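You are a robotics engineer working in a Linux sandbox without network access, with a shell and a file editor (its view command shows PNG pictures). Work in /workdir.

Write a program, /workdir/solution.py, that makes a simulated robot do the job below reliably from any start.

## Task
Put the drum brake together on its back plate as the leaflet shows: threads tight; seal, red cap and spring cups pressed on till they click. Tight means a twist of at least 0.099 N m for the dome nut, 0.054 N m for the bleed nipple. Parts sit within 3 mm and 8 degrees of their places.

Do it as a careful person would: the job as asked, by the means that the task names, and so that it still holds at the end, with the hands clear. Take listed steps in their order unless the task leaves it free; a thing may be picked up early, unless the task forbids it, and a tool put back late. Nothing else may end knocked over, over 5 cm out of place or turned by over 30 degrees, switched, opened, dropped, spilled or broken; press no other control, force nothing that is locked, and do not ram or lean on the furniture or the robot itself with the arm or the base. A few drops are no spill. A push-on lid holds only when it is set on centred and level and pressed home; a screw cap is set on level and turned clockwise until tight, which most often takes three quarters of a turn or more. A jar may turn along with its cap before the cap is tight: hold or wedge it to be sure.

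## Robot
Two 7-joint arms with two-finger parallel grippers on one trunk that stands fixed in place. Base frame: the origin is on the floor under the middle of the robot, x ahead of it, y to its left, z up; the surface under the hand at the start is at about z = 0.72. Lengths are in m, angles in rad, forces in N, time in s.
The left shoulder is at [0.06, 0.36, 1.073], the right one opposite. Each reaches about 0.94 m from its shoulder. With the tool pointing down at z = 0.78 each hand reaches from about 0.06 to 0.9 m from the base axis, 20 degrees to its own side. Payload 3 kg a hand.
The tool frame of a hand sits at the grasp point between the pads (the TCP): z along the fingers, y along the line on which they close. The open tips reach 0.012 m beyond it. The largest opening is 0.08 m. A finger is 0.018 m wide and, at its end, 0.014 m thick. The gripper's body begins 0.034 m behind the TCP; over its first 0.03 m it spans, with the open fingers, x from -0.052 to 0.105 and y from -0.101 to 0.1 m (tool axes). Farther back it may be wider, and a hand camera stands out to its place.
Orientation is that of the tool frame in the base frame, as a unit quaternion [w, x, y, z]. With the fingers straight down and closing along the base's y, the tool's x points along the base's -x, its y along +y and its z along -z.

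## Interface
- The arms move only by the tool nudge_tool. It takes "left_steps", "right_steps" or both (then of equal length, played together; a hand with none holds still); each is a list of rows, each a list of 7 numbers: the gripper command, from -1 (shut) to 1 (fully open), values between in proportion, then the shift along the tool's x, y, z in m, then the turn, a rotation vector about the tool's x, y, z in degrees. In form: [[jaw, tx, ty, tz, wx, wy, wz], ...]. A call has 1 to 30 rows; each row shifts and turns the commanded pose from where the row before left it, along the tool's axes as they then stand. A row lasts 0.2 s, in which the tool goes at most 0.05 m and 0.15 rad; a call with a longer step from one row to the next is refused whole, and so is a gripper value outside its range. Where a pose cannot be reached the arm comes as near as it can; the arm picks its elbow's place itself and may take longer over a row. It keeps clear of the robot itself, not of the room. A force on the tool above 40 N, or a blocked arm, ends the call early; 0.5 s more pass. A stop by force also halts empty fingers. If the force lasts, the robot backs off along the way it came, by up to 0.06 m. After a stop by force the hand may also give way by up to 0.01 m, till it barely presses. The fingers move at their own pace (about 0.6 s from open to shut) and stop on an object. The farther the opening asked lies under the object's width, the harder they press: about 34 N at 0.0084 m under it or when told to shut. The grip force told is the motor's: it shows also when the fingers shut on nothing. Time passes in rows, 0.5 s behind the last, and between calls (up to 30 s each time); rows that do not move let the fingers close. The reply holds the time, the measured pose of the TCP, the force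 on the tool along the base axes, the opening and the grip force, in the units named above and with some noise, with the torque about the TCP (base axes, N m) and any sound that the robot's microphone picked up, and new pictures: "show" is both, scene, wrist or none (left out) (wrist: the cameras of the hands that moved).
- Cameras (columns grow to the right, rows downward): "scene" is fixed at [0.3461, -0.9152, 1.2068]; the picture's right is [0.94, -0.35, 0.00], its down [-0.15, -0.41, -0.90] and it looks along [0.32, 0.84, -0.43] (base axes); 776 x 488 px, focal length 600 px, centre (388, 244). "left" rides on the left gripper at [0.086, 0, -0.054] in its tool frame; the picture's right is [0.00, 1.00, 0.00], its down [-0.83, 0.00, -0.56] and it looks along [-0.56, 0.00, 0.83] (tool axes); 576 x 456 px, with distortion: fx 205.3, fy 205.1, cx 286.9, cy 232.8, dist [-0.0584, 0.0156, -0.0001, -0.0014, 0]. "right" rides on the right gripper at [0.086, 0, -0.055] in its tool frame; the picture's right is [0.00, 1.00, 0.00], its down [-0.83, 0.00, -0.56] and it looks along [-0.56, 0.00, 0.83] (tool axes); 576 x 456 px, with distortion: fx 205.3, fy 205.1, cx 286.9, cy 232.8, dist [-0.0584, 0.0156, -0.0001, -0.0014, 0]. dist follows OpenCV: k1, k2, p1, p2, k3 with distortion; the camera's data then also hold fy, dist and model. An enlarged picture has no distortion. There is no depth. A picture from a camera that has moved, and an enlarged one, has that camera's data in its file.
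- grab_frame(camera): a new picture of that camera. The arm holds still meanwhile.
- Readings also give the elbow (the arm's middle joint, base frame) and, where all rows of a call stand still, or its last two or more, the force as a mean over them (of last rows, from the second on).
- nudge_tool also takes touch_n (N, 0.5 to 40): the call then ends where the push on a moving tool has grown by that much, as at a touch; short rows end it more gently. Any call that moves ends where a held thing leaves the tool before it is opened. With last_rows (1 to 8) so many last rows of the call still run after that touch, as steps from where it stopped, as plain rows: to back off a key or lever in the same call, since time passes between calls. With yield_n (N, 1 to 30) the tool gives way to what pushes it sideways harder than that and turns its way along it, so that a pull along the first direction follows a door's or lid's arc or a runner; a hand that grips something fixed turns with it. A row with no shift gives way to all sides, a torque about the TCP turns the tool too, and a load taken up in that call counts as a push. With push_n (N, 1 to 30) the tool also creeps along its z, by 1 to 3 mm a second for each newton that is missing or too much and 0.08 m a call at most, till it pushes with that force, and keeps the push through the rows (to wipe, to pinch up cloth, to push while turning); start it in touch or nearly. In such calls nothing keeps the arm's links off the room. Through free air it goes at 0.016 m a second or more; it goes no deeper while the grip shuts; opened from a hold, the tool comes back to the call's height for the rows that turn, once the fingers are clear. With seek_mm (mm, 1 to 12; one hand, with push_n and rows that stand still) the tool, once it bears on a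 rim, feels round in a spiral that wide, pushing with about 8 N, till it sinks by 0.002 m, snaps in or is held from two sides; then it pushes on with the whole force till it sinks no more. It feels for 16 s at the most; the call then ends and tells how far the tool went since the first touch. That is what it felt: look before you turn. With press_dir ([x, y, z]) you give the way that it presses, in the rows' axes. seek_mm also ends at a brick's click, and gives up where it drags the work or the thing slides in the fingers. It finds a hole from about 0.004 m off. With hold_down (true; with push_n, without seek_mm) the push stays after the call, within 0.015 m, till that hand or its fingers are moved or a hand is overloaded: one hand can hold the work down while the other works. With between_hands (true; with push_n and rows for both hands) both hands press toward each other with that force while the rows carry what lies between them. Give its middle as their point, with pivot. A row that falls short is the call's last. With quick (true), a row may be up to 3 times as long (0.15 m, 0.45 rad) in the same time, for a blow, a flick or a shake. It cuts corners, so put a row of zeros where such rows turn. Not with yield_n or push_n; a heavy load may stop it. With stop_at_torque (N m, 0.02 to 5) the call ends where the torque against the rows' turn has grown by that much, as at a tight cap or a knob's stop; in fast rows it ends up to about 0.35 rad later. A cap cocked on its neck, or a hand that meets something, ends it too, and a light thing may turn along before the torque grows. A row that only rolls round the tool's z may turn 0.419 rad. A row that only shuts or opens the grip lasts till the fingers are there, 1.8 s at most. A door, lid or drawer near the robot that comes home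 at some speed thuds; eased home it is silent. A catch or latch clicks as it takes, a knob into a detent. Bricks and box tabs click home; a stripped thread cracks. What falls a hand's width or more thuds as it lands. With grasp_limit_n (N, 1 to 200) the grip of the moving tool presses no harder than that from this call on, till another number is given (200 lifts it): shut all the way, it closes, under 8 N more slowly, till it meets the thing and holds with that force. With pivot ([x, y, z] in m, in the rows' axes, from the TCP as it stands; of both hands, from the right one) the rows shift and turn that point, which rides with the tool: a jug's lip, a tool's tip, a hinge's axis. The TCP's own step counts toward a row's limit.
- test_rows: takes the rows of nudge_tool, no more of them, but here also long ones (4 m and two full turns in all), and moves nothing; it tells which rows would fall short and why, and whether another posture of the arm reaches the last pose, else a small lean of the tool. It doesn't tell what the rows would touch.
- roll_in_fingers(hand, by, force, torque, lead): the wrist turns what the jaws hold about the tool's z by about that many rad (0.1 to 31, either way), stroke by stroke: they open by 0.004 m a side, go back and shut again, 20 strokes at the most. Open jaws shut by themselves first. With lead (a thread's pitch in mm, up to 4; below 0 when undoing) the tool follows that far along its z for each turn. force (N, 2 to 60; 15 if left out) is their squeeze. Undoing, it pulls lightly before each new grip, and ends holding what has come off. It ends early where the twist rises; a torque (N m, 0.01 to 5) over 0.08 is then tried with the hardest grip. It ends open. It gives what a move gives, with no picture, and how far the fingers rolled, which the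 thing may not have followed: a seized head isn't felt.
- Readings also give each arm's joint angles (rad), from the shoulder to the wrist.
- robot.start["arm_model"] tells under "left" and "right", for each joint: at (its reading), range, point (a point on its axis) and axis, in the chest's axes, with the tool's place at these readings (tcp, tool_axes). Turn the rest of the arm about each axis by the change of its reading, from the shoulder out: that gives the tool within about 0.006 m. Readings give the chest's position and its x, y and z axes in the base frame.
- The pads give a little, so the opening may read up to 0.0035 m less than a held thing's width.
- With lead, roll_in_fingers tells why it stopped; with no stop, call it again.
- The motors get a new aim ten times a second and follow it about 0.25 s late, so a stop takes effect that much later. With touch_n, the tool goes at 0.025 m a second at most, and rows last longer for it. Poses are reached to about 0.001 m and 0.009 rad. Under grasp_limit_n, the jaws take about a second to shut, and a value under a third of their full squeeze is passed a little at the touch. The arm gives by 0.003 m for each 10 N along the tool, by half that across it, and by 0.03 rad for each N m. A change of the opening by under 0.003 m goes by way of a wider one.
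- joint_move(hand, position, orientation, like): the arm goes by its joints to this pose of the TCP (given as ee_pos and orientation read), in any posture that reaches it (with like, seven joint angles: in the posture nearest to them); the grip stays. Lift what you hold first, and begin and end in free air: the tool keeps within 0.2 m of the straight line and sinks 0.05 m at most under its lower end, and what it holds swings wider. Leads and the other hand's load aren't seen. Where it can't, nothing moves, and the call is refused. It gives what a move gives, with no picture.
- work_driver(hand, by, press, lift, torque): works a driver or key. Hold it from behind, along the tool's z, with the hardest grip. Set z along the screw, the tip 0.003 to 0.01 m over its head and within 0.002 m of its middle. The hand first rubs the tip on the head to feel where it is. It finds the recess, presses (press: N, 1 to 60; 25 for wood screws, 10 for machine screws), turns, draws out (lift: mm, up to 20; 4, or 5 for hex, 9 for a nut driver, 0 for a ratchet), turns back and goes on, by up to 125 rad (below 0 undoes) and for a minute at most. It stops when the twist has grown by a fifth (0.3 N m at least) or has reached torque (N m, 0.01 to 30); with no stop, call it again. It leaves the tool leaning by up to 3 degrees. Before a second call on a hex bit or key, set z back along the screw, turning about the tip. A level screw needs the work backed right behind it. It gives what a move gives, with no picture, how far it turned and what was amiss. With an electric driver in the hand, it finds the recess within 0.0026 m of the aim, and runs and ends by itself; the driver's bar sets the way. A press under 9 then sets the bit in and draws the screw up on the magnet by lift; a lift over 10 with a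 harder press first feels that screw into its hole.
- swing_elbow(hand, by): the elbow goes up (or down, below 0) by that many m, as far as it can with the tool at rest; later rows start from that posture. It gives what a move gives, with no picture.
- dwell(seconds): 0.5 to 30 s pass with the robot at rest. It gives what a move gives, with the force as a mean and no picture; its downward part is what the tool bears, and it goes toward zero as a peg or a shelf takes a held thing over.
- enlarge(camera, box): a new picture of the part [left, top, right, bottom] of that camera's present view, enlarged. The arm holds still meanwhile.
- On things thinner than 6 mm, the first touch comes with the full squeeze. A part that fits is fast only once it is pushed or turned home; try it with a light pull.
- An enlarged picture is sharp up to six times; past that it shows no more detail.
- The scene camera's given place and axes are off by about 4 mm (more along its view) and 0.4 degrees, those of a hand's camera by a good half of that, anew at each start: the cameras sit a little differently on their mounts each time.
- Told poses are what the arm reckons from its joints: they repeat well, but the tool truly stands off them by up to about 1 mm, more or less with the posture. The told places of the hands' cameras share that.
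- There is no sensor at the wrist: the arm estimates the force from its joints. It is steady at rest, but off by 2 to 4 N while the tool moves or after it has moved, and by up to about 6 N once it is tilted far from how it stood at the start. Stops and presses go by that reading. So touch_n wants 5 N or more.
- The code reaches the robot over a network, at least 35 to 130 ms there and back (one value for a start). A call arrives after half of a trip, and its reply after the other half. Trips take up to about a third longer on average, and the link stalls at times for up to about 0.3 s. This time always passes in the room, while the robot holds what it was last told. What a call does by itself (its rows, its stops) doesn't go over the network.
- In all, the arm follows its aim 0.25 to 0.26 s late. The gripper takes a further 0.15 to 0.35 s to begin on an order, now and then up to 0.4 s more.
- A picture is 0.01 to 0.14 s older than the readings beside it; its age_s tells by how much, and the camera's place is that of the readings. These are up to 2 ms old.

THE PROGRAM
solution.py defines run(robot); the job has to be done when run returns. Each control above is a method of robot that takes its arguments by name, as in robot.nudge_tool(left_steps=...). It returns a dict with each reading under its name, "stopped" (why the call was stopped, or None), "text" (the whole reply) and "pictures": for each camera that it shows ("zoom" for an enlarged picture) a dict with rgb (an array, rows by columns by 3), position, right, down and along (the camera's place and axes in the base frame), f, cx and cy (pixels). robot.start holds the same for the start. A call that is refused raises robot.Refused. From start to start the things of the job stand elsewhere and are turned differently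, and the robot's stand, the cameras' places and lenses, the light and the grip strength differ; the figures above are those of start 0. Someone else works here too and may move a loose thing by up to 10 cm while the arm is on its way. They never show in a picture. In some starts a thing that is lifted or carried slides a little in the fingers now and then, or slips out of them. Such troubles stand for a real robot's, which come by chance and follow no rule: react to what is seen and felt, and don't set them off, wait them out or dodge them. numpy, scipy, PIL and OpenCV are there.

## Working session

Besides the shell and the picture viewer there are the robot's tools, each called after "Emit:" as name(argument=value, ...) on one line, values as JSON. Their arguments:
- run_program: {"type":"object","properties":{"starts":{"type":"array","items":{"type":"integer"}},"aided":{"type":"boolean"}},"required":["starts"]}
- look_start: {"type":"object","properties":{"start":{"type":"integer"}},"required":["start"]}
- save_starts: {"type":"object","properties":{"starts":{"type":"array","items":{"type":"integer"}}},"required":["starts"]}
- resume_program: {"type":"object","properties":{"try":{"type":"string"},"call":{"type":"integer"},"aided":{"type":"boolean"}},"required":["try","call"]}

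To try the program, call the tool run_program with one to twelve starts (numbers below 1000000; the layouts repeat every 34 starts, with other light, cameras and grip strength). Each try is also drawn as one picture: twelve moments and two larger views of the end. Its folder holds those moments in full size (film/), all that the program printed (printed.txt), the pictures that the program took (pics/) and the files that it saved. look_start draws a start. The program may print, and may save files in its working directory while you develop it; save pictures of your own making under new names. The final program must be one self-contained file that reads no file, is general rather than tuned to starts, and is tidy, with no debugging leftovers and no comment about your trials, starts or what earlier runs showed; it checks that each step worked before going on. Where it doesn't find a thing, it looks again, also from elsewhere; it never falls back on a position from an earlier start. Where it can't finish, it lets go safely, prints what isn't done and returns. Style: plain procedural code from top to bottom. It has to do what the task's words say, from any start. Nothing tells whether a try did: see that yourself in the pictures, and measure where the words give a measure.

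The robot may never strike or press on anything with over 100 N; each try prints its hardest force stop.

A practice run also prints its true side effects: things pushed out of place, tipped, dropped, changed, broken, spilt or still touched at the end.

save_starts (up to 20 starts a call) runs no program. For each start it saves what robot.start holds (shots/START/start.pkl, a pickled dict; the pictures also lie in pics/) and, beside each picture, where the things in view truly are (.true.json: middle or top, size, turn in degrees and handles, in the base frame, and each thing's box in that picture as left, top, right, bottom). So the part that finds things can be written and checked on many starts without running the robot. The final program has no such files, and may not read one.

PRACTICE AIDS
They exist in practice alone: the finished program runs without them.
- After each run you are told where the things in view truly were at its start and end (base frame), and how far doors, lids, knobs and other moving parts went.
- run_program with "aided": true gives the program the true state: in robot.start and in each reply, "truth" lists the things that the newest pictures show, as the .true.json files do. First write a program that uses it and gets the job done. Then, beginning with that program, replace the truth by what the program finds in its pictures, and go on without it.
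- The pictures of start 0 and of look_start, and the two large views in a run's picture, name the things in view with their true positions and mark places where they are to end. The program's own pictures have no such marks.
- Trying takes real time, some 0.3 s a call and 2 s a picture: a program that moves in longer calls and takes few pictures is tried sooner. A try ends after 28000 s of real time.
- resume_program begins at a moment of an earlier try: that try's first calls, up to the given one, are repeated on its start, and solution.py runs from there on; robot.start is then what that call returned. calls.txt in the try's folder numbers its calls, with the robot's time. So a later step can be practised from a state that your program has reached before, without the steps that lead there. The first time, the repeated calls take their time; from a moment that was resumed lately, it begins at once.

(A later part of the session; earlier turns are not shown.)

```bash
cd /workdir/dev/src; cat i_fit.py k_run.py; cd ..; cat aided.py hook.py build.py res.py
```

```text
# ---------------------------------------------------------------- fitting a part


def seat_goals(job, kind, seat):
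    """The poses in which the part may be let go at its seat; a thread is let go as soon as it is set on."""
    pose = shift(z=kind.entry - 1 if kind.torque else 0) @ seat_pose(job, kind, seat)
    return [pose @ twin for twin in kind.twins]


def line_up(job, seat):
    """Brings the held part just over its seat by sight, and returns its pose at the seat."""
    held = job.held
    hand, kind = held.hand, held.thing.kind
    twin = inverse(seat_goals(job, kind, seat)[0]) @ choose_goal(job, seat_goals(job, kind, seat))
    for _ in range(4):
        hover = shift(z=kind.entry + 11) @ seat_pose(job, kind, seat) @ twin @ inverse(held.place)
        travel(job, hand, hover)
        views = [look_held(job), look(job, hand, carry(job.plate.pose, (0, 0, 30)), 210)]
        check_held(job, views[0])
        if not sight_plate(job, views):
            raise Lost(job.plate)
        for mate in mates(job, kind):
            sight_seated(job, mate, views)
        goal = seat_pose(job, kind, seat) @ twin
        error = step_between(hover, shift(z=kind.entry + 11) @ goal @ inverse(held.place))
        if length(error[:3]) < 2.5 and length(error[3:]) < 3:
            break
    home_in(job, hand, shift(z=kind.entry + 1) @ goal @ inverse(held.place))
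    return goal


def clicked(reply):
    return any(line.startswith("heard") and ("snap" in line or "click" in line) for line in reply["text"].splitlines())


def press_home(job, hand):
    return any(clicked(press(job, hand, force)) for force in (10, 15, 20))


def press_with_tips(job, thing):
    """Presses a part home from above with the fingertips."""
    hand, width = job.busy, max(0, 2 * thing.body["points"][:, 0].max() - 14)
    middle = np.r_[thing.pose[:2, 3], top_of(thing) + TIP]
    points = obstacles(job, middle, thing)
    poses = [posed(middle, heading) for heading in range(0, 360, 15)]
    pose = min(poses, key=lambda pose: strain(hand, pose, 8) + cramped(room(shift(z=-3) @ pose, points, width, width)))
    set_jaws(job, hand, width)
    travel(job, hand, shift(z=9) @ pose)
    home_in(job, hand, shift(z=2) @ pose)
    return clicked(descend(job, hand, 14, 1, 6)) or press_home(job, hand)


def roll(job, hand, angle, pace, sink=0.0, **options):
    """Rolls the tool clockwise about its own axis; tells whether the twist stopped it."""
    count = int(np.ceil(abs(angle) / pace))
    return bool(play(job, hand, [(0, 0, sink / count / 1000, 0, 0, angle / count)] * count, **options)["stopped"])


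def screw_in(job, thing, goal):
    """Turns a part that is set on its thread, stroke by stroke, till it is tight."""
    kind, hand = thing.kind, job.busy
    place, width, (bite,), _ = kind.grips[0]
    upright = shift(*thing.pose[:3, 3]) @ turn(z=bearing(thing.pose[:3, 0]))
    start = min((upright @ twin @ place @ shift(z=bite - TIP) for twin in kind.twins),
                key=lambda pose: abs(attitude(hand, pose)[2] - 90))
    set_jaws(job, hand, width + 10)
    travel(job, hand, shift(z=20) @ start)
    home_in(job, hand, shift(z=12) @ start)
    descend(job, hand, tool(job, hand)[2, 3] - start[2, 3], 2, 8)
    travel_left, tight = thing.pose[2, 3] - goal[2, 3], False
    for stroke in range(18):
        set_jaws(job, hand, 0)
        heading, sink = attitude(hand, tool(job, hand))[0], np.clip(travel_left, 0, 0.4)
        travel_left -= sink
        torque = 1.45 * kind.torque
        if roll(job, hand, 180, 8, sink, stop_at_torque=torque):
            tight = all(roll(job, hand, 7, 1, stop_at_torque=torque) for _ in range(3))
        turned_by = heading - attitude(hand, tool(job, hand))[0]
        print('   stroke', stroke, opening(job, hand), job.now[hand + '_gripper_force'], turned_by, tool(job, hand)[:3, 3] - start[:3, 3], tight)
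        set_jaws(job, hand, width + 10)
        if tight:
            break
        roll(job, hand, -60 * round(turned_by / 60) or -60, 15)
        error = np.r_[start[:2, 3] - tool(job, hand)[:2, 3], 0]
        if length(error) > 0.6:
            glide(job, hand, shift(*error * 0.7) @ tool(job, hand))
    thing.pose = shift(*start[:2, 3], goal[2, 3]) @ turn(z=bearing(tool(job, hand)[:3, 0]))
    return tight


def install(job, thing, seat):
    kind = thing.kind
    for _ in range(4):
        hold = best_hold(job, thing, seat_goals(job, kind, seat), 25)
        print('   plan', *((hold.hand, hold.cost, hold.landing) if hold else ()))
        if (hold and hold.total < 14) or not restand(job, thing, seat_goals(job, kind, seat)):
            break
    take(job, thing, seat_goals(job, kind, seat), 25)
    hand = job.held.hand
    goal = line_up(job, seat)
    fast = clicked(descend(job, hand, height_over(job, goal) + 3, 1, 6))
    print('   over', height_over(job, goal), fast)
    if not kind.torque and not kind.click and height_over(job, goal) > 2:
        press(job, hand, 8, seek_mm=4)
        print('   seek over', height_over(job, goal))
    if kind.click and not fast:
        fast = press_home(job, hand)
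        print('   pressed over', height_over(job, goal), fast)
    release(job)
    ascend(job, hand, 25)
    if not sight(job, hand, thing, 3):
        raise Lost(thing)
    if kind.torque:
        print('   seton', step_between(goal, thing.pose).round(1))
        screw_in(job, thing, goal)
    if kind.click and not fast:
        print('   tips', press_with_tips(job, thing))
        thing.pose = goal
    if kind.torque or (kind.click and not fast):
        ascend(job, hand, 25)
        print('   seen', sight(job, hand, thing, 3))
    print('   seated', step_between(goal, thing.pose).round(1))
    thing.seat = inverse(job.plate.pose) @ thing.pose

# ---------------------------------------------------------------- the job


def drag_target(job):
    """Where to slide the plate so that both arms reach it, and the small things that are in the way."""
    here = job.plate.pose[:2, 3]
    trees = [(thing, cKDTree(carry(thing.pose, thing.body["cloud"])[:, :2])) for thing in others(job, job.plate)
             if thing.seat is None]
    ways = np.array([(x, y) for x in range(-260, 21, 10) for y in range(-150, 151, 10)], float)
    paths = here + ways[:, None] * np.linspace(0.1, 1, 10)[:, None]
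    stretch = np.sort([np.linalg.norm(here + ways - (60, 360 * side), axis=1) for side in (-1, 1)], axis=0)
    costs = np.maximum(stretch - 685, 0).T @ (3, 0.6) + np.linalg.norm(ways, axis=1) / 6 + 10 * ways.any(1)
    blocking = []
    for thing, tree in trees:
        keep = min(PLATE_RADIUS + 14, tree.query(here)[0] - 1)
        blocking.append((tree.query(paths)[0] < keep).any(1) & ways.any(1))
        costs += blocking[-1] * (25 if thing.kind else 1e6)
    best = costs.argmin()
    return here + ways[best], [thing for (thing, _), blocks in zip(trees, blocking) if blocks[best]]


def bring_plate(job):
    """Slides the plate by its boss to where the arms can work on it upright."""
    plate = job.plate
    for _ in range(8):
        target, blockers = drag_target(job)
        way = np.r_[target - plate.pose[:2, 3], 0]
        print('drag', way, [thing.kind.name for thing in blockers])
        if length(way) < 15:
            return
        if blockers:
            lane = np.concatenate([circle(radius, plate.pose[:2, 3] + way[:2] * share)
                                   for share in np.linspace(0, 1, 12) for radius in (30, 60, 90, PLATE_RADIUS + 30)])
            if not restand(job, blockers[0], [], lane):
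                return
            continue
        hold = grip(job, plate, [shift(*way) @ plate.pose], 10,
                    suits=lambda hold: abs(hold.pose[:3, 1] @ unit(way)) > 0.6)
        way[:2] = target - plate.pose[:2, 3]
        glide(job, hold.hand, shift(*way) @ tool(job, hold.hand), 6)
        move_plate(job, shift(*((tool(job, hold.hand) @ hold.place)[:2, 3] - plate.pose[:2, 3])) @ plate.pose)
        set_jaws(job, hold.hand, hold.wide)
        ascend(job, hold.hand, 45)
        if not sight(job, hold.hand, plate):
            raise Lost(plate)


def run(robot):
    job = SimpleNamespace(robot=robot, now=dict(robot.start), jaw=dict(left=1, right=1), held=None, busy=None,
                          camera=dict(left=CAMERA, right=CAMERA), things=[], failures=[])
    for hand in HANDS:
        job.busy = None
        travel(job, hand, parking(hand))
        calibrate(job, hand)
    survey(job)
    try:
        persist(job, bring_plate)
        for kind in STEPS:
            for seat in kind.seats:
                things = [thing for thing in loose(job, kind) if len(kind.twins) > 1 or (thing.pose[2, 2] > 0) == (seat[2, 2] > 0)]
                persist(job, install, things[0], seat)
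    except Setback as trouble:
        print(trouble)
    job.held = None
    ascend(job, job.busy, 40)
    travel(job, job.busy, posed(job.plate.pose[:3, 3] + (-20, 0, 170), 0))
    look(job, job.busy, job.plate.pose[:3, 3] + (0, 0, 30), 220)
    travel(job, job.busy, parking(job.busy))


def persist(job, step, *arguments):
    for attempt in range(5):
        try:
            return step(job, *arguments)
        except Setback as trouble:
            print(trouble)
            if job.held and not (isinstance(trouble, Lost) and trouble.thing is job.held.thing):
                raise
            job.held = None
            if isinstance(trouble, Lost):
                ascend(job, job.busy, 40)
                find(job, trouble.thing)
            else:
                job.failures.append(job.attempt)
                set_jaws(job, job.busy, opening(job, job.busy) + 6)
                ascend(job, job.busy, 40)
    raise Setback('gave up')

def _thing_of(t):
    KIND={'brake back plate':BACK_PLATE,**{k.name:k for k in STEPS}}
    c=np.array(t['centre'])*1e3; n=t['name']
    if n in('spring board','shoe board'): return SimpleNamespace(kind=None,body=SPRING_BOARD if n[1]=='p' else SHOE_BOARD,pose=shift(c[0],c[1],720)@turn(z=t['yaw']),seat=None)
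    if n not in KIND: return None
    k=KIND[n]
    if k is BACK_PLATE: c[2]=720
    P=[shift(*c)@turn(z=t['yaw'])@turn(x=s*t['tilt']) for s in (1,-1)]
    return SimpleNamespace(kind=k,body=k.body,pose=P[0],seat=None,alt=P[1])
def survey(job):
    job.things=[x for x in map(_thing_of,job.robot.start['truth']) if x]
    if not any(t.body is SHOE_BOARD for t in job.things):
        S=[t for t in job.things if t.body is SHOE and t.pose[2,2]>0][0]
        job.things.append(SimpleNamespace(kind=None,body=SHOE_BOARD,pose=shift(*S.pose[:2,3],720)@turn(z=bearing(S.pose[:3,0])),seat=None))
    if not any(t.body is SPRING_BOARD for t in job.things):
        S=[t for t in job.things if t.body is LINK][0]
        job.things.append(SimpleNamespace(kind=None,body=SPRING_BOARD,pose=shift(*S.pose[:2,3],720)@turn(z=bearing(S.pose[:3,0]))@shift(-83),seat=None))
    job.plate=loose(job,BACK_PLATE)[0]
    for h,ys,ov in (('left',[440,220],[330]),('right',[-420,-210,0],[0,-300])):
        for i,y in enumerate(ys):
            for x in [430,620,810][::(-1)**i]:
                travel(job,h,posed((x-74,y,965),0)); print('TILE',look(job,h,np.array([x,y,720.]),280)['id'])
        for y in ov:
            travel(job,h,posed((470,y,1150),0)); print('OVER',look(job,h,np.array([620,y,720.]),520)['id'])
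    for t in job.things:
        if t.kind and abs(t.pose[2,2])<.999: _refine(job,t,_alts(t))
def _refine(job,t,alts):
    h=min(HANDS,key=lambda h:length(from_shoulder(h,t.pose))); V=[]; set_jaws(job,h,60)
    for a in (-40,40):
        d=unit(from_shoulder(h,t.pose)*[1,1,0]); P=posed(t.pose[:3,3]+[0,0,95],bearing(d)+a)
        while slack(h,P)<15: P=shift(*-10*d)@P
        travel(job,h,P); V.append(look(job,h,t.pose[:3,3],2*t.body['radius']+40))
    F=[fit(t.body,p,V,[3,3,3,12,12,12],2.5) for p in alts]
    t.pose,m=max(F,key=lambda f:f[1]); print('REFINE',t.kind.name,m,t.pose[:3,3],'tilt',angle_between(t.pose[:3,2],UP),[v['id'] for v in V])
def _alts(t):
    P=[t.pose,t.alt]
    if abs(t.pose[2,2])<.999:
        a=angle_between(t.pose[:3,2],UP); y=bearing(t.pose[:3,0]); c=shift(*t.pose[:3,3])
        if len(t.kind.twins)>2: P=[c@turn(z=d)@turn(x=a) for d in range(0,360,20)]
        else: P+=[c@turn(z=d)@turn(x=a)@turn(z=y-d) for d in range(0,360,45)]
    return P
def find(job,thing):
    travel(job,job.busy,parking(job.busy))
    r=order(job,'grab_frame',camera='scene'); T=[x for x in map(_thing_of,r['truth']) if x and x.kind is thing.kind]
    rest=[t for t in job.things if t.kind is thing.kind and t is not thing]
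    T=[x for x in T if all(length(x.pose[:3,3]-t.pose[:3,3])>8 for t in rest)]
    print('FIND',thing.kind.name,thing.pose[:3,3].round(),[(x.pose[:3,3],round(angle_between(x.pose[:3,2],UP))) for x in T])
    if not T: raise Setback('not in truth')
    if thing is job.plate: return move_plate(job,T[0].pose)
    thing.pose=T[0].pose; _refine(job,thing,_alts(T[0]))

# ======== dev hook
import pickle as _pk, time as _tm, sys as _sys, re as _re
np.set_printoptions(precision=2,suppress=True,linewidth=200)
_log=open('log.txt','w'); _n=[0]; _seen=[]; _J=[None]
def _say(*a):
    print(*a,file=_log,flush=True)
_print=print
def print(*a,**k):
    if 'file' in k: return _print(*a,**k)
    _say('##',*[round(float(x),2) if isinstance(x,float) else x for x in a])
_order=order
def order(job,control,**k):
    _J[0]=job; t=_tm.time()
    try: r=_order(job,control,**k)
    except Exception as e:
        _say('REFUSED',control,repr(e)[:300]); raise
    _n[0]+=1
    h=k.get('hand') or k.get('camera') or ('left' if 'left_steps' in k else 'right' if 'right_steps' in k else job.busy)
    if control not in('enlarge','grab_frame') and h in HANDS:
        o={a:(b if not a.endswith('steps') else len(b)) for a,b in k.items() if a not in('press_dir','hand')}
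        extra=[l for l in r['text'].split('\n') if not _re.match(r'(left|right)(_| joints allow)|time:|chest',l)]
        _say(f'c{_n[0]} t{r.get("time",0):.0f} {control[:5]}',' '.join(f'{a}={b}' for a,b in o.items()),tool(job,h)[:3,3],'F',np.array(job.now[h+'_force']).round(1),f'w{opening(job,h):.1f}',' | '.join(extra)[:330])
    return r
_look=look
def look(job,hand,point,size):
    v=_look(job,hand,point,size); v['id']=_n[0]
    _pk.dump(dict({k:x for k,x in v.items() if k not in('image','screens')},tool=tool(job,hand),open=opening(job,hand),hand=hand,things=[(t.kind.name if t.kind else None,t.pose,t.seat is not None) for t in job.things],truth=job.now.get('truth')),open(f'v{_n[0]:04d}.pkl','wb'))
    return v
_refit=refit
def refit(job,thing,views,give,families,*a,**k):
    t=_tm.time(); pose,met=_refit(job,thing,views,give,families,*a,**k)
    _say(f'   fit {thing.kind.name} v{[v["id"] for v in views]} {_sys._getframe(1).f_code.co_name} met {met:.2f} step',step_between(thing.pose,pose),'at',pose[:3,3],f'{_tm.time()-t:.1f}s')
    with open('fits.pkl','ab') as f: _pk.dump(dict(name=thing.kind.name,ids=[v['id'] for v in views],before=thing.pose,pose=pose,met=met,by=_sys._getframe(1).f_code.co_name),f)
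    return pose,met
_calibrate=calibrate
def calibrate(job,hand):
    ok=_calibrate(job,hand); _say('calib',hand,ok,step_between(CAMERA,job.camera[hand])); return ok
_install=install
def install(job,thing,seat):
    print('==',thing.kind.name,thing.pose[:3,3].round(),'call',_n[0]); return _install(job,thing,seat)
_run=run
def run(robot):
    try: _run(robot)
    except Exception:
        import traceback; _say('## CRASH',traceback.format_exc()); _print(traceback.format_exc()[-600:])
import sys,glob
s=''.join(open(f).read() for f in sorted(glob.glob('/workdir/dev/src/*.py')))
for x in sys.argv[1:]: s+=open(f'/workdir/dev/{x}.py').read()
open('/workdir/solution.py','w').write(s); compile(s,'solution','exec'); print(len(s.split('\n')),'lines')

def _resume(robot,run,vid,hand):
    v=_pk.load(open(f'/workdir/runs/{run}/v{vid:04d}.pkl','rb')); KIND={k.name:k for k in [BACK_PLATE]+STEPS}
    job=SimpleNamespace(robot=robot,now=dict(robot.start),jaw=dict(left=1,right=1),held=None,busy=hand,camera=dict(left=CAMERA,right=CAMERA),things=[],failures=[])
    job.camera[v['hand']]=inverse(v['tool'])@v['pose']
    st=_pk.load(open(f'/workdir/shots/{run.split("start")[1]}/start.pkl','rb')); job.lens=st['pictures']
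    robot.start['pictures']=st['pictures']
    for n,p,s in v['things']:
        if n: job.things.append(SimpleNamespace(kind=KIND[n],body=KIND[n].body,pose=p,seat=True if s else None))
    job.plate=job.things[[t.kind for t in job.things].index(BACK_PLATE)]
    for t in job.things:
        if t.seat: t.seat=inverse(job.plate.pose)@t.pose
    return job
```

Emit:
run_program(starts=[0,2,3,4,6,7,14,17,18,19], aided=true)

```text
start 0: the program ran to its end; ended at 2082 s after 862 calls; force stops 1, the hardest at 40 N; side effects: none; picture: runs/018_start0/film.png
truly, at the start (base frame, m): brake back plate middle [0.681, -0.092, 0.75], turned 95.0 degrees; brake shoe middle [0.576, 0.311, 0.744], turned 84.0 degrees; steady spring middle [0.655, -0.332, 0.736], turned -26.0 degrees; brake shoe middle [0.566, 0.219, 0.744], turned -96.0 degrees; steady spring middle [0.483, -0.062, 0.727], turned -6.0 degrees; adjuster strut middle [0.531, 0.04, 0.729], turned 19.0 degrees; anchor link middle [0.594, -0.449, 0.741], turned -92.0 degrees; wheel cylinder middle [0.467, -0.205, 0.742], turned -165.0 degrees; dome nut middle [0.483, -0.148, 0.728], turned 121.0 degrees; spring cup middle [0.536, -0.395, 0.739], turned -92.0 degrees; dome nut middle [0.645, -0.263, 0.737], turned 8.0 degrees; spring cup middle [0.534, -0.457, 0.739], turned -92.0 degrees; bleed nipple middle [0.448, -0.385, 0.731], turned -38.0 degrees; dust cap middle [0.809, -0.448, 0.727], turned -2.0 degrees; hub seal middle [0.444, -0.011, 0.726], turned 166.0 degrees; spring board middle [0.597, -0.366, 0.729], turned -92.0 degrees
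truly, at the end (base frame, m): brake back plate middle [0.615, -0.062, 0.75], turned 93.0 degrees; brake shoe middle [0.62, -0.107, 0.757], turned -88.0 degrees; steady spring middle [0.463, -0.168, 0.727], turned -145.0 degrees; brake shoe middle [0.616, -0.016, 0.757], turned 92.0 degrees; steady spring middle [0.483, -0.062, 0.727], turned -6.0 degrees; adjuster strut middle [0.581, -0.063, 0.763], turned -88.0 degrees; anchor link middle [0.678, -0.059, 0.761], turned 92.0 degrees; wheel cylinder middle [0.551, -0.065, 0.756], turned -89.0 degrees; dome nut middle [0.679, -0.08, 0.771], turned -13.0 degrees; spring cup middle [0.536, -0.395, 0.739], turned -92.0 degrees; dome nut middle [0.677, -0.038, 0.771], turned -134.0 degrees; spring cup middle [0.534, -0.457, 0.739], turned -92.0 degrees; bleed nipple middle [0.551, -0.065, 0.785], turned 175.0 degrees; dust cap middle [0.551, -0.065, 0.794], turned 31.0 degrees; hub seal middle [0.615, -0.062, 0.753], turned 153.0 degrees; spring board middle [0.597, -0.366, 0.729], turned -92.0 degrees

start 2: the program ran to its end; ended at 1046 s after 569 calls; force stops 0; side effects: db spring0 is still touched; picture: runs/018_start2/film.png
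truly, at the start (base frame, m): brake back plate middle [0.824, -0.027, 0.75], turned 78.0 degrees; brake shoe middle [0.632, 0.342, 0.744], turned 87.0 degrees; steady spring middle [0.77, -0.219, 0.727], turned -42.0 degrees; brake shoe middle [0.627, 0.25, 0.744], turned -93.0 degrees; steady spring middle [0.524, -0.082, 0.727], turned 111.0 degrees; adjuster strut middle [0.589, 0.132, 0.738], turned -107.0 degrees; anchor link middle [0.655, -0.383, 0.741], turned -90.0 degrees; wheel cylinder middle [0.531, -0.457, 0.742], turned -58.0 degrees; dome nut middle [0.592, -0.084, 0.728], turned 32.0 degrees; spring cup middle [0.595, -0.331, 0.739], turned -90.0 degrees; dome nut middle [0.645, -0.117, 0.728], turned -60.0 degrees; spring cup middle [0.595, -0.393, 0.739], turned -90.0 degrees; bleed nipple middle [0.669, -0.329, 0.74], turned -155.0 degrees; dust cap middle [0.524, -0.386, 0.727], turned -63.0 degrees; hub seal middle [0.531, -0.152, 0.726], turned 57.0 degrees; shoe board middle [0.627, 0.254, 0.731], turned -93.0 degrees
truly, at the end (base frame, m): brake back plate middle [0.64, -0.026, 0.75], turned 74.0 degrees; brake shoe middle [0.631, -0.071, 0.757], turned -105.0 degrees; steady spring middle [0.378, -0.499, 0.989], turned -73.0 degrees; brake shoe middle [0.656, 0.017, 0.757], turned 74.0 degrees; steady spring middle [0.524, -0.082, 0.727], turned 111.0 degrees; adjuster strut middle [0.608, -0.017, 0.763], turned -106.0 degrees; anchor link middle [0.702, -0.043, 0.761], turned 74.0 degrees; wheel cylinder middle [0.579, -0.009, 0.756], turned -106.0 degrees; dome nut middle [0.695, -0.064, 0.771], turned -153.0 degrees; spring cup middle [0.595, -0.331, 0.739], turned -90.0 degrees; dome nut middle [0.707, -0.023, 0.771], turned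 143.0 degrees; spring cup middle [0.595, -0.393, 0.739], turned -90.0 degrees; bleed nipple middle [0.579, -0.009, 0.785], turned 115.0 degrees; dust cap middle [0.579, -0.009, 0.794], turned -6.0 degrees; hub seal middle [0.64, -0.026, 0.753], turned 61.0 degrees; spring board middle [0.655, -0.3, 0.729], turned -90.0 degrees

start 3: the program ran to its end; ended at 954 s after 543 calls; force stops 0; side effects: db strut is still touched; picture: runs/018_start3/film.png
truly, at the start (base frame, m): brake back plate middle [0.808, -0.043, 0.75], turned 179.0 degrees; brake shoe middle [0.655, 0.368, 0.744], turned 90.0 degrees; steady spring middle [0.715, -0.325, 0.736], turned 12.0 degrees; brake shoe middle [0.568, 0.25, 0.738], turned -80.0 degrees; steady spring middle [0.614, -0.072, 0.727], turned -43.0 degrees; adjuster strut middle [0.648, 0.457, 0.731], turned -169.0 degrees; anchor link middle [0.638, -0.378, 0.741], turned -91.0 degrees; wheel cylinder middle [0.807, -0.408, 0.742], turned -164.0 degrees; dome nut middle [0.609, 0.062, 0.728], turned -153.0 degrees; spring cup middle [0.579, -0.325, 0.739], turned -91.0 degrees; dome nut middle [0.403, -0.344, 0.728], turned -81.0 degrees; spring cup middle [0.578, -0.387, 0.739], turned -91.0 degrees; bleed nipple middle [0.576, -0.138, 0.731], turned -32.0 degrees; dust cap middle [0.669, -0.121, 0.727], turned 53.0 degrees; hub seal middle [0.722, -0.198, 0.735], turned -50.0 degrees; spring board middle [0.64, -0.295, 0.729], turned -91.0 degrees
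truly, at the end (base frame, m): brake back plate middle [0.673, -0.042, 0.75], turned 171.0 degrees; brake shoe middle [0.718, -0.046, 0.757], turned -9.0 degrees; steady spring middle [0.715, -0.324, 0.736], turned 12.0 degrees; brake shoe middle [0.628, -0.032, 0.757], turned 172.0 degrees; steady spring middle [0.48, -0.136, 0.727], turned -39.0 degrees; adjuster strut middle [0.669, -0.017, 0.885], turned 174.0 degrees; anchor link middle [0.682, 0.02, 0.761], turned 171.0 degrees; wheel cylinder middle [0.663, -0.106, 0.756], turned 171.0 degrees; dome nut middle [0.703, 0.017, 0.771], turned 66.0 degrees; spring cup middle [0.579, -0.325, 0.739], turned -91.0 degrees; dome nut middle [0.662, 0.023, 0.771], turned 126.0 degrees; spring cup middle [0.578, -0.387, 0.739], turned -91.0 degrees; bleed nipple middle [0.663, -0.106, 0.785], turned -30.0 degrees; dust cap middle [0.663, -0.106, 0.795], turned 46.0 degrees; hub seal middle [0.673, -0.042, 0.753], turned -39.0 degrees; spring board middle [0.64, -0.295, 0.729], turned -91.0 degrees
.roll(Rotation.from_matrix(end[:3, :3]).as_quat(), 1)])
          ^^^^^^^^^^^^^^^^^^^^^^^^^^^^^^^^^^^^^^^^^^^^^^^^^^^^^^^^^^^^^^^^^^^^^^^^^^^^^^^^^^^^^^^^
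  File "solution.py", line 1261, in order
    try: r=_order(job,control,**k)
           ~~~~~~^^^^^^^^^^^^^^^^^
  File "solution.py", line 469, in order
    reply = getattr(job.robot, control)(**arguments)
           ~~~~~~~~~~~~^^
Refused: it found no way there; nothing moved

start 4: the program ran to its end; ended at 2197 s after 938 calls; force stops 0; side effects: none; picture: runs/018_start4/film.png
truly, at the start (base frame, m): brake back plate middle [0.499, -0.062, 0.75], turned -174.0 degrees; brake shoe middle [0.597, 0.296, 0.744], turned 85.0 degrees; steady spring middle [0.517, -0.252, 0.736], turned -53.0 degrees; brake shoe middle [0.59, 0.205, 0.744], turned -95.0 degrees; steady spring middle [0.682, -0.072, 0.727], turned 41.0 degrees; adjuster strut middle [0.579, 0.428, 0.731], turned 132.0 degrees; anchor link middle [0.605, -0.433, 0.741], turned -90.0 degrees; wheel cylinder middle [0.458, -0.363, 0.742], turned -57.0 degrees; dome nut middle [0.791, -0.44, 0.728], turned 91.0 degrees; spring cup middle [0.545, -0.381, 0.739], turned -90.0 degrees; dome nut middle [0.628, -0.269, 0.737], turned -27.0 degrees; spring cup middle [0.545, -0.443, 0.739], turned -90.0 degrees; bleed nipple middle [0.575, -0.333, 0.74], turned 83.0 degrees; dust cap middle [0.634, -0.149, 0.727], turned 105.0 degrees; hub seal middle [0.368, -0.36, 0.726], turned 25.0 degrees; shoe board middle [0.59, 0.209, 0.731], turned -95.0 degrees
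truly, at the end (base frame, m): brake back plate middle [0.498, -0.061, 0.75], turned -174.0 degrees; brake shoe middle [0.543, -0.054, 0.757], turned 6.0 degrees; steady spring middle [0.407, -0.223, 0.727], turned 159.0 degrees; brake shoe middle [0.452, -0.064, 0.757], turned -174.0 degrees; steady spring middle [0.682, -0.072, 0.727], turned 41.0 degrees; adjuster strut middle [0.501, -0.095, 0.763], turned -174.0 degrees; anchor link middle [0.492, 0.001, 0.761], turned -174.0 degrees; wheel cylinder middle [0.504, -0.125, 0.756], turned -175.0 degrees; dome nut middle [0.512, 0.004, 0.771], turned -34.0 degrees; spring cup middle [0.545, -0.381, 0.739], turned -90.0 degrees; dome nut middle [0.471, -0.001, 0.771], turned -93.0 degrees; spring cup middle [0.545, -0.443, 0.739], turned -90.0 degrees; bleed nipple middle [0.504, -0.125, 0.786], turned 144.0 degrees; dust cap middle [0.504, -0.125, 0.796], turned 125.0 degrees; hub seal middle [0.498, -0.061, 0.753], turned 52.0 degrees; spring board middle [0.605, -0.35, 0.729], turned -90.0 degrees

start 6: the program ran to its end; ended at 451 s after 253 calls; force stops 0; side effects: db shoe0 is still touched; picture: runs/018_start6/film.png
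truly, at the start (base frame, m): brake back plate middle [0.773, -0.04, 0.75], turned 91.0 degrees; brake shoe middle [0.592, 0.407, 0.744], turned 106.0 degrees; steady spring middle [0.744, -0.334, 0.736], turned 179.0 degrees; brake shoe middle [0.617, 0.319, 0.744], turned -74.0 degrees; steady spring middle [0.411, -0.44, 0.727], turned -38.0 degrees; adjuster strut middle [0.563, 0.209, 0.74], turned -118.0 degrees; anchor link middle [0.655, -0.383, 0.741], turned -90.0 degrees; wheel cylinder middle [0.696, -0.255, 0.751], turned 78.0 degrees; dome nut middle [0.595, -0.055, 0.728], turned -15.0 degrees; spring cup middle [0.595, -0.331, 0.739], turned -90.0 degrees; dome nut middle [0.658, -0.501, 0.728], turned -97.0 degrees; spring cup middle [0.595, -0.393, 0.739], turned -90.0 degrees; bleed nipple middle [0.543, -0.189, 0.731], turned -146.0 degrees; dust cap middle [0.526, -0.269, 0.727], turned 142.0 degrees; hub seal middle [0.495, -0.381, 0.726], turned -69.0 degrees; shoe board middle [0.616, 0.323, 0.731], turned -74.0 degrees
truly, at the end (base frame, m): brake back plate middle [0.645, 0.057, 0.75], turned 91.0 degrees; brake shoe middle [0.65, 0.016, 0.886], turned -88.0 degrees; steady spring middle [0.744, -0.334, 0.736], turned 179.0 degrees; brake shoe middle [0.647, 0.104, 0.757], turned 90.0 degrees; steady spring middle [0.411, -0.44, 0.727], turned -38.0 degrees; adjuster strut middle [0.563, 0.209, 0.74], turned -118.0 degrees; anchor link middle [0.655, -0.383, 0.741], turned -90.0 degrees; wheel cylinder middle [0.581, 0.056, 0.756], turned 89.0 degrees; dome nut middle [0.595, -0.055, 0.728], turned -15.0 degrees; spring cup middle [0.595, -0.331, 0.739], turned -90.0 degrees; dome nut middle [0.658, -0.501, 0.728], turned -97.0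 degrees; spring cup middle [0.595, -0.393, 0.739], turned -90.0 degrees; bleed nipple middle [0.581, 0.056, 0.785], turned -67.0 degrees; dust cap middle [0.581, 0.056, 0.794], turned 179.0 degrees; hub seal middle [0.645, 0.057, 0.753], turned -49.0 degrees; spring board middle [0.655, -0.3, 0.729], turned -90.0 degrees
.roll(Rotation.from_matrix(end[:3, :3]).as_quat(), 1)])
          ^^^^^^^^^^^^^^^^^^^^^^^^^^^^^^^^^^^^^^^^^^^^^^^^^^^^^^^^^^^^^^^^^^^^^^^^^^^^^^^^^^^^^^^^
  File "solution.py", line 1261, in order
    try: r=_order(job,control,**k)
           ~~~~~~^^^^^^^^^^^^^^^^^
  File "solution.py", line 469, in order
    reply = getattr(job.robot, control)(**arguments)
           ~~~~~~~~~~~~^^
Refused: it found no way there; nothing moved

start 7: the program ran to its end; ended at 926 s after 524 calls; force stops 0; side effects: db spring1 is still touched; picture: runs/018_start7/film.png
truly, at the start (base frame, m): brake back plate middle [0.668, 0.0, 0.75], turned -93.0 degrees; brake shoe middle [0.593, 0.36, 0.744], turned 91.0 degrees; steady spring middle [0.368, -0.31, 0.727], turned -50.0 degrees; brake shoe middle [0.593, 0.268, 0.744], turned -90.0 degrees; steady spring middle [0.694, -0.293, 0.736], turned -157.0 degrees; adjuster strut middle [0.513, 0.134, 0.739], turned -168.0 degrees; anchor link middle [0.605, -0.383, 0.741], turned -90.0 degrees; wheel cylinder middle [0.62, -0.154, 0.742], turned 6.0 degrees; dome nut middle [0.741, -0.459, 0.728], turned 161.0 degrees; spring cup middle [0.545, -0.331, 0.739], turned -90.0 degrees; dome nut middle [0.432, -0.134, 0.728], turned -83.0 degrees; spring cup middle [0.545, -0.393, 0.739], turned -90.0 degrees; bleed nipple middle [0.764, -0.293, 0.731], turned -122.0 degrees; dust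 cap middle [0.401, -0.398, 0.727], turned -54.0 degrees; hub seal middle [0.472, -0.249, 0.726], turned -9.0 degrees; spring board middle [0.605, -0.3, 0.729], turned -90.0 degrees
truly, at the end (base frame, m): brake back plate middle [0.639, 0.001, 0.75], turned -94.0 degrees; brake shoe middle [0.639, 0.047, 0.757], turned 87.0 degrees; steady spring middle [0.643, 0.064, 0.766], turned 1.0 degrees; brake shoe middle [0.634, -0.045, 0.757], turned -94.0 degrees; steady spring middle [0.378, -0.5, 0.989], turned -165.0 degrees; adjuster strut middle [0.673, -0.002, 0.763], turned -94.0 degrees; anchor link middle [0.577, 0.004, 0.761], turned -94.0 degrees; wheel cylinder middle [0.703, -0.004, 0.756], turned 85.0 degrees; dome nut middle [0.578, 0.026, 0.771], turned 49.0 degrees; spring cup middle [0.545, -0.331, 0.739], turned -90.0 degrees; dome nut middle [0.575, -0.016, 0.771], turned 96.0 degrees; spring cup middle [0.545, -0.393, 0.739], turned -90.0 degrees; bleed nipple middle [0.703, -0.004, 0.785], turned 55.0 degrees; dust cap middle [0.703, -0.004, 0.794], turned -20.0 degrees; hub seal middle [0.639, 0.001, 0.753], turned 12.0 degrees; spring board middle [0.605, -0.3, 0.729], turned -90.0 degrees

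start 14: the program ran to its end; ended at 420 s after 172 calls; force stops 0; side effects: none; picture: runs/018_start14/film.png
truly, at the start (base frame, m): brake back plate middle [0.776, 0.099, 0.75], turned -90.0 degrees; brake shoe middle [0.634, 0.478, 0.744], turned 102.0 degrees; steady spring middle [0.525, 0.211, 0.727], turned 111.0 degrees; brake shoe middle [0.653, 0.388, 0.744], turned -78.0 degrees; steady spring middle [0.765, -0.162, 0.736], turned -124.0 degrees; adjuster strut middle [0.652, 0.203, 0.729], turned -5.0 degrees; anchor link middle [0.705, -0.283, 0.741], turned -90.0 degrees; wheel cylinder middle [0.679, -0.372, 0.742], turned -90.0 degrees; dome nut middle [0.778, -0.062, 0.728], turned 141.0 degrees; spring cup middle [0.645, -0.231, 0.739], turned -90.0 degrees; dome nut middle [0.772, -0.381, 0.728], turned 150.0 degrees; spring cup middle [0.645, -0.293, 0.739], turned -90.0 degrees; bleed nipple middle [0.593, -0.083, 0.726], turned 147.0 degrees; dust cap middle [0.56, -0.241, 0.727], turned 24.0 degrees; hub seal middle [0.57, 0.014, 0.726], turned 87.0 degrees; shoe board middle [0.652, 0.392, 0.731], turned -78.0 degrees
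truly, at the end (base frame, m): brake back plate middle [0.621, 0.043, 0.75], turned -91.0 degrees; brake shoe middle [0.634, 0.478, 0.744], turned 102.0 degrees; steady spring middle [0.525, 0.211, 0.727], turned 111.0 degrees; brake shoe middle [0.653, 0.388, 0.744], turned -78.0 degrees; steady spring middle [0.765, -0.162, 0.736], turned -124.0 degrees; adjuster strut middle [0.652, 0.203, 0.729], turned -5.0 degrees; anchor link middle [0.705, -0.283, 0.741], turned -90.0 degrees; wheel cylinder middle [0.685, 0.042, 0.756], turned -91.0 degrees; dome nut middle [0.778, -0.062, 0.728], turned 141.0 degrees; spring cup middle [0.645, -0.231, 0.739], turned -90.0 degrees; dome nut middle [0.772, -0.381, 0.728], turned 150.0 degrees; spring cup middle [0.645, -0.293, 0.739], turned -90.0 degrees; bleed nipple middle [0.593, -0.083, 0.726], turned 147.0 degrees; dust cap middle [0.56, -0.241, 0.727], turned 24.0 degrees; hub seal middle [0.621, 0.043, 0.753], turned 86.0 degrees; shoe board middle [0.652, 0.392, 0.731], turned -78.0 degrees

start 17: the program ran to its end; ended at 756 s after 386 calls; force stops 1, the hardest at 40 N; side effects: db nut0 is still touched; picture: runs/018_start17/film.png
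truly, at the start (base frame, m): brake back plate middle [0.757, -0.061, 0.75], turned -150.0 degrees; brake shoe middle [0.61, 0.323, 0.744], turned 89.0 degrees; steady spring middle [0.5, -0.102, 0.727], turned 122.0 degrees; brake shoe middle [0.609, 0.231, 0.744], turned -91.0 degrees; steady spring middle [0.577, -0.197, 0.727], turned 68.0 degrees; adjuster strut middle [0.632, 0.12, 0.745], turned 0.0 degrees; anchor link middle [0.655, -0.433, 0.741], turned -90.0 degrees; wheel cylinder middle [0.802, -0.262, 0.742], turned 31.0 degrees; dome nut middle [0.716, -0.182, 0.727], turned 71.0 degrees; spring cup middle [0.595, -0.381, 0.739], turned -90.0 degrees; dome nut middle [0.648, -0.216, 0.728], turned 3.0 degrees; spring cup middle [0.595, -0.443, 0.739], turned -90.0 degrees; bleed nipple middle [0.501, -0.239, 0.731], turned 111.0 degrees; dust cap middle [0.529, -0.308, 0.727], turned -73.0 degrees; hub seal middle [0.475, -0.369, 0.726], turned 109.0 degrees; shoe board middle [0.609, 0.235, 0.731], turned -91.0 degrees
truly, at the end (base frame, m): brake back plate middle [0.631, -0.022, 0.75], turned -152.0 degrees; brake shoe middle [0.671, 0.001, 0.757], turned 28.0 degrees; steady spring middle [0.5, -0.102, 0.727], turned 122.0 degrees; brake shoe middle [0.589, -0.041, 0.757], turned -152.0 degrees; steady spring middle [0.577, -0.197, 0.727], turned 68.0 degrees; adjuster strut middle [0.632, 0.12, 0.745], turned 0.0 degrees; anchor link middle [0.601, 0.033, 0.761], turned -153.0 degrees; wheel cylinder middle [0.661, -0.079, 0.756], turned 26.0 degrees; dome nut middle [0.384, -0.501, 0.991], turned 139.0 degrees; spring cup middle [0.595, -0.381, 0.739], turned -90.0 degrees; dome nut middle [0.647, -0.216, 0.728], turned 3.0 degrees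; spring cup middle [0.595, -0.443, 0.739], turned -90.0 degrees; bleed nipple middle [0.661, -0.079, 0.785], turned -70.0 degrees; dust cap middle [0.661, -0.079, 0.794], turned -49.0 degrees; hub seal middle [0.631, -0.022, 0.753], turned 133.0 degrees; spring board middle [0.655, -0.35, 0.729], turned -90.0 degrees

start 18: the program ran to its end; ended at 81 s after 54 calls; force stops 0; side effects: none; picture: runs/018_start18/film.png
truly, at the start (base frame, m): brake back plate middle [0.545, 0.033, 0.75], turned 24.0 degrees; brake shoe middle [0.655, 0.418, 0.744], turned 90.0 degrees; steady spring middle [0.556, -0.123, 0.726], turned 89.0 degrees; brake shoe middle [0.655, 0.272, 0.745], turned -141.0 degrees; steady spring middle [0.834, 0.042, 0.727], turned 84.0 degrees; adjuster strut middle [0.755, 0.106, 0.731], turned 163.0 degrees; anchor link middle [0.655, -0.333, 0.741], turned -90.0 degrees; wheel cylinder middle [0.517, -0.316, 0.742], turned 52.0 degrees; dome nut middle [0.616, -0.111, 0.727], turned 161.0 degrees; spring cup middle [0.595, -0.281, 0.739], turned -90.0 degrees; dome nut middle [0.795, -0.226, 0.728], turned 100.0 degrees; spring cup middle [0.595, -0.343, 0.739], turned -90.0 degrees; bleed nipple middle [0.621, -0.174, 0.74], turned 97.0 degrees; dust cap middle [0.747, 0.002, 0.727], turned -118.0 degrees; hub seal middle [0.715, -0.249, 0.735], turned 170.0 degrees; shoe board middle [0.655, 0.33, 0.731], turned -90.0 degrees
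truly, at the end (base frame, m): brake back plate middle [0.545, 0.033, 0.75], turned 24.0 degrees; brake shoe middle [0.655, 0.418, 0.744], turned 90.0 degrees; steady spring middle [0.556, -0.123, 0.726], turned 89.0 degrees; brake shoe middle [0.655, 0.272, 0.745], turned -141.0 degrees; steady spring middle [0.834, 0.042, 0.727], turned 84.0 degrees; adjuster strut middle [0.755, 0.106, 0.731], turned 163.0 degrees; anchor link middle [0.655, -0.333, 0.741], turned -90.0 degrees; wheel cylinder middle [0.517, -0.316, 0.742], turned 52.0 degrees; dome nut middle [0.616, -0.111, 0.727], turned 161.0 degrees; spring cup middle [0.595, -0.281, 0.739], turned -90.0 degrees; dome nut middle [0.795, -0.226, 0.728], turned 100.0 degrees; spring cup middle [0.595, -0.343, 0.739], turned -90.0 degrees; bleed nipple middle [0.621, -0.174, 0.74], turned 97.0 degrees; dust cap middle [0.747, 0.002, 0.727], turned -118.0 degrees; hub seal middle [0.715, -0.249, 0.735], turned 170.0 degrees; spring board middle [0.655, -0.25, 0.729], turned -90.0 degrees
old of the {thing.kind.name}")
<run_path>.Setback: there is no way to take hold of the hub seal

During handling of the above exception, another exception occurred:

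Traceback (most recent call last):
  File "solution.py", line 1290, in run
    try: _run(robot)
         ~~~~^^^^^^^
  File "solution.py", line 1220, in run
    persist(job, install, things[0], seat)
    ~~~~~~~^^^^^^^^^^^^^^^^^^^^^^^^^^^^^^^
  File "solution.py", line 1243, in persist
    job.failures.append(job.attempt)
                        ^^^^^^^^^^^
AttributeError: 'types.SimpleNamespace' object has no attribute 'attempt'

start 19: the program ran to its end; ended at 937 s after 484 calls; force stops 0; side effects: db spring1 is still touched; picture: runs/018_start19/film.png
truly, at the start (base frame, m): brake back plate middle [0.68, 0.081, 0.75], turned 83.0 degrees; brake shoe middle [0.605, 0.468, 0.744], turned 90.0 degrees; steady spring middle [0.698, 0.214, 0.727], turned -9.0 degrees; brake shoe middle [0.574, 0.265, 0.745], turned 94.0 degrees; steady spring middle [0.584, -0.105, 0.736], turned 159.0 degrees; adjuster strut middle [0.451, 0.406, 0.729], turned -108.0 degrees; anchor link middle [0.605, -0.283, 0.741], turned -90.0 degrees; wheel cylinder middle [0.497, -0.024, 0.742], turned 37.0 degrees; dome nut middle [0.657, -0.138, 0.737], turned -164.0 degrees; spring cup middle [0.545, -0.231, 0.739], turned -90.0 degrees; dome nut middle [0.522, -0.144, 0.737], turned 77.0 degrees; spring cup middle [0.545, -0.293, 0.739], turned -90.0 degrees; bleed nipple middle [0.669, -0.237, 0.74], turned 170.0 degrees; dust cap middle [0.837, -0.01, 0.727], turned 117.0 degrees; hub seal middle [0.42, -0.214, 0.726], turned 59.0 degrees; spring board middle [0.605, -0.2, 0.729], turned -90.0 degrees
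truly, at the end (base frame, m): brake back plate middle [0.633, 0.044, 0.75], turned 85.0 degrees; brake shoe middle [0.632, -0.002, 0.757], turned -95.0 degrees; steady spring middle [0.629, -0.012, 0.766], turned 43.0 degrees; brake shoe middle [0.639, 0.089, 0.757], turned 84.0 degrees; steady spring middle [0.376, -0.498, 0.991], turned 123.0 degrees; adjuster strut middle [0.599, 0.047, 0.763], turned -95.0 degrees; anchor link middle [0.696, 0.038, 0.761], turned 84.0 degrees; wheel cylinder middle [0.569, 0.049, 0.756], turned 83.0 degrees; dome nut middle [0.693, 0.017, 0.771], turned 46.0 degrees; spring cup middle [0.545, -0.231, 0.739], turned -90.0 degrees; dome nut middle [0.697, 0.059, 0.771], turned -74.0 degrees; spring cup middle [0.545, -0.293, 0.739], turned -90.0 degrees; bleed nipple middle [0.569, 0.049, 0.785], turned -73.0 degrees; dust cap middle [0.569, 0.049, 0.794], turned 172.0 degrees; hub seal middle [0.633, 0.044, 0.753], turned 83.0 degrees; shoe board middle [0.603, 0.384, 0.731], turned -90.0 degrees
```

```bash
cd /workdir/runs; for s in 0 4 2; do echo "=========== $s"; grep '^##' 018_start$s/log.txt | grep -v 'TILE\|OVER\|stroke' | cut -c4-110 | tr '\n' ';' | sed 's/;==/\n==/g'; echo; done
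```

```text
=========== 0
REFINE adjuster strut 0.74 [531.68  41.63 729.51] tilt 48.82 [48, 50];drag [-70.  30.   0.] [];drag [0. 0. 0.] []
== hub seal [444. -11. 726.] call 62;   plan right 0.01 0.71;the hub seal is not where it should be;FIND hub seal [444. -11. 725.] [(array([438., -11., 726.]), 0)];REFINE hub seal 0.73 [437.9  -11.03 725.18] tilt 0.32 [77, 79]
== hub seal [438. -11. 725.] call 79;   plan right 0.1 0.71;   over -0.19 True;   seated [-0.2  0.2 -0.   0.2 -0.2 -0.4]
== wheel cylinder [ 467. -205.  742.] call 100;   plan right 0.3 0.14;   over -0.3 False;   seated [-0.1  0.1  0.1 -0.1  0.   0.2]
== bleed nipple [ 448. -385.  731.] call 120;   plan right 0.1 0.1;   over 3.24 False;   seton [-0.1 -0.   3.4  0.2  0.2 -0.2];   seen True;   seated [  0.1   0.2  -0.9   0.1   0.2 140.8]
== dust cap [ 809. -448.  727.] call 196;   plan right 2.04 0.71;   over 0.55 False;   pressed over -0.75 True;   seated [ 0.3 -1.   0.1  0.3 -0.2 -0.2]
== brake shoe [566. 219. 744.] call 220;   plan right 0.63 0.98;   over -0.42 False;   seated [ 0.6 -0.2 -0.8  0.1  0.3 -0.2]
== brake shoe [576. 311. 744.] call 241;   plan left 0.49 2.28;   over 0.34 False;   seated [ 0.1 -0.3  0.3 -0.2 -0.1  0.1]
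== anchor link [ 594. -449.  741.] call 262;   plan right 2.44 0.53;   over 1.59 False;   seated [ 0.2 -1.1  0.1 -0.3 -0.2 -0.6]
== dome nut [ 483. -148.  728.] call 289;   plan right 1.7 0.17;   over 3.85 False;   seton [-0.5  0.   3.8 -0.1  0.  -0.6];   seen True;   seated [  -0.8   -0.4   -1.2   -0.4    0.1 -106.2]
== dome nut [ 645. -263.  737.] call 364;   plan right 1.72 0.17;   over 4.74 False;   seton [-0.1 -0.3  5.   0.  -0.3 -0.4];   seen True;   seated [ 1.4 -1.  -1.1  0.3 -0.2 73.5]
== adjuster strut [532.  42. 730.] call 436;   plan right 4.01 1.54;   over 4.87 False;   seek over 1.98;   seated [ 0.5  0.6  0.  -0.6 -0.2 -0.4]
== steady spring [ 655. -332.  736.] call 461;   plan;   plan;   plan;   plan;the steady spring is not where it should be;FIND steady spring [ 466. -166.  808.] [(array([ 481., -180.,  726.]), 90)];REFINE steady spring 0.38 [ 480.46 -179.    726.05] tilt 93.46 [528, 530]
== steady spring [ 480. -179.  726.] call 530;   plan;   plan;   plan;   plan;there is no way to take hold of the steady spring
== steady spring [ 465. -165.  727.] call 617;   plan;   plan;   plan;   plan;there is no way to take hold of the steady spring
== steady spring [ 466. -162.  728.] call 696;   plan;   plan;   plan;   plan;there is no way to take hold of the steady spring
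== steady spring [ 467. -163.  728.] call 785;   plan;   plan;   plan;   plan;there is no way to take hold of the steady spring;gave up;
=========== 4
drag [0. 0. 0.] []
== hub seal [ 368. -360.  726.] call 44;   plan right 0.04 0.66;   over -0.02 True;   seated [-0.2 -0.2  0.2  0.2  0.1 -0.1]
== wheel cylinder [ 458. -363.  742.] call 64;   plan right 0.65 0.53;   over -0.23 False;   seated [ 0.1  0.3 -0.5 -0.1  0.1 -0.1]
== bleed nipple [ 575. -333.  740.] call 87;   plan right 0.13 0.08;   over 3.48 False;   seton [-0.5 -0.4  3.7  0.2 -0.2 -0.3];   seen True;   seated [-0.4 -0.4  0.8  0.1  0.2 76.6]
== dust cap [ 634. -149.  727.] call 202;   plan right 1.4 1.29;   over 2.36 False;   pressed over 1.16 True;   seated [ 0.4 -0.4  2.2  0.3 -0.1 -0.4]
== brake shoe [590. 205. 744.] call 224;   plan left 0.42 0.05;   over 1.09 False;   seated [ 1.4 -0.1  0.6  0.3  0.1  0.8]
== brake shoe [597. 296. 744.] call 248;   plan left 0.52 0.14;   over 4.94 False;   seek over 2.66;   seated [-1.4  1.   2.6 -0.5 -0.1 -1.4]
== anchor link [ 605. -433.  741.] call 272;   plan right 0.32 1.37;   over -0.91 False;   seated [ 1.1 -0.4 -2.  -0.1 -0.8  0.1]
== dome nut [ 791. -440.  728.] call 294;   plan right 1.69 0.12;   over 4.64 False;   seton [ 0.   0.2  4.7  0.2 -0.1  0.3];   seen True;   seated [  -1.2    0.4   -0.9    0.1   -0.4 -100.4]
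== dome nut [ 628. -269.  737.] call 373;   plan right 2.35 0.14;   over 5.01 False;   seton [-0.1 -0.3  4.9  0.2  0.1 -0.2];   seen True;   seated [ -0.9  -1.2  -0.8   0.4  -0.  -39.1]
== adjuster strut [579. 428. 731.] call 459;   plan left 0.67 0.09;the fingers met something on their way to the adjuster strut
== adjuster strut [582. 430. 729.] call 472;   plan left 1.26 0.09;the fingers met something on their way to the adjuster strut
== adjuster strut [576. 426. 729.] call 484;   plan left 4.7 0.09;the fingers met something on their way to the adjuster strut
== adjuster strut [583. 430. 729.] call 496;   plan left 2.72 2.09;the fingers met something on their way to the adjuster strut
== adjuster strut [583. 431. 731.] call 504;   plan left 5.33 0.09;   over 6.4 False;   seek over 1.7;   seated [ 0.2  0.2 -0.1 -0.1 -0.5 -0. ]
== steady spring [ 517. -252.  736.] call 530;   plan;   plan;   plan;   plan;there is no way to take hold of the steady spring
== steady spring [ 405. -224.  728.] call 609;   plan;   plan;   plan;   plan;there is no way to take hold of the steady spring
== steady spring [ 405. -225.  727.] call 685;   plan;   plan;   plan;   plan;there is no way to take hold of the steady spring
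== steady spring [ 404. -226.  726.] call 761;   plan;   plan;   plan;   plan;there is no way to take hold of the steady spring
== steady spring [ 403. -223.  728.] call 836;   plan;   plan;   plan;   plan;there is no way to take hold of the steady spring;gave up;
=========== 2
REFINE adjuster strut 0.58 [590.45 131.14 738.86] tilt 3.82 [48, 50];drag [-190.    0.    0.] ['dome nut', 'dome nut'];drag [-190.    0.    0.] ['dome nut'];drag [-190.    0.    0.] [];drag [0. 0. 0.] []
== hub seal [ 531. -152.  726.] call 99;   plan right 0.01 0.75;   over 0.03 True;   seated [ 0.  -0.1  0.4  0.2  0.  -0.2]
== wheel cylinder [ 531. -457.  742.] call 120;   plan right 0.86 0.05;   over -0.54 False;   seated [-0.2  0.  -0.3 -0.4 -0.1  0.2]
== bleed nipple [ 669. -329.  740.] call 140;   plan right 0.12 0.11;   over 3.5 False;   seton [-0.4 -0.5  3.7  0.3 -0.1 -0.4];   seen True;   seated [-0.7  0.3 -0.7  0.2  0.  40.2]
== dust cap [ 524. -386.  727.] call 267;   plan right 1.3 1.12;   over 0.87 False;   pressed over -0.33 True;   seated [ 0.4 -0.3 -0.   0.3  0.1 -3.1]
== brake shoe [627. 250. 744.] call 289;   plan left 1.47 1.59;   over -0.28 False;   seated [-0.2  0.3 -0.5  0.1 -0.1 -0.2]
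== brake shoe [632. 342. 744.] call 312;   plan left 0.49 1.89;   over 0.07 False;   seated [ 0.5  0.2  0.1 -0.   0.1 -0.2]
== anchor link [ 655. -383.  741.] call 333;   plan right 2.79 0.6;   over 0.25 False;   seated [-0.2 -0.   0.  -0.   0.  -0. ]
== dome nut [ 435. -104.  729.] call 358;   plan right 1.28 0.36;   over 4.92 False;   seton [ 0.1 -0.2  4.9  0.  -0.2 -0. ];   seen True;   seated [  1.2  -0.1  -0.9   0.1  -0.3 132.8]
== dome nut [ 435. -195.  729.] call 435;   plan right 1.24 0.42;   over 4.27 False;   seton [ 0.1 -0.3  4.8  0.2 -0.1 -0.2];   seen True;   seated [  -0.1   -0.    -0.9   -0.2   -0.4 -111.5]
== adjuster strut [590. 131. 739.] call 528;   plan left 1.3 0.54;   over 6.25 False;   seek over 1.98;   seated [ 0.7  0.5  0.7  0.6  0.5 -0. ]
== steady spring [ 770. -219.  727.] call 555;   plan right 0.12 1.72;the steady spring cannot be set down as it is held;the steady spring cannot be set down as it is held;
```

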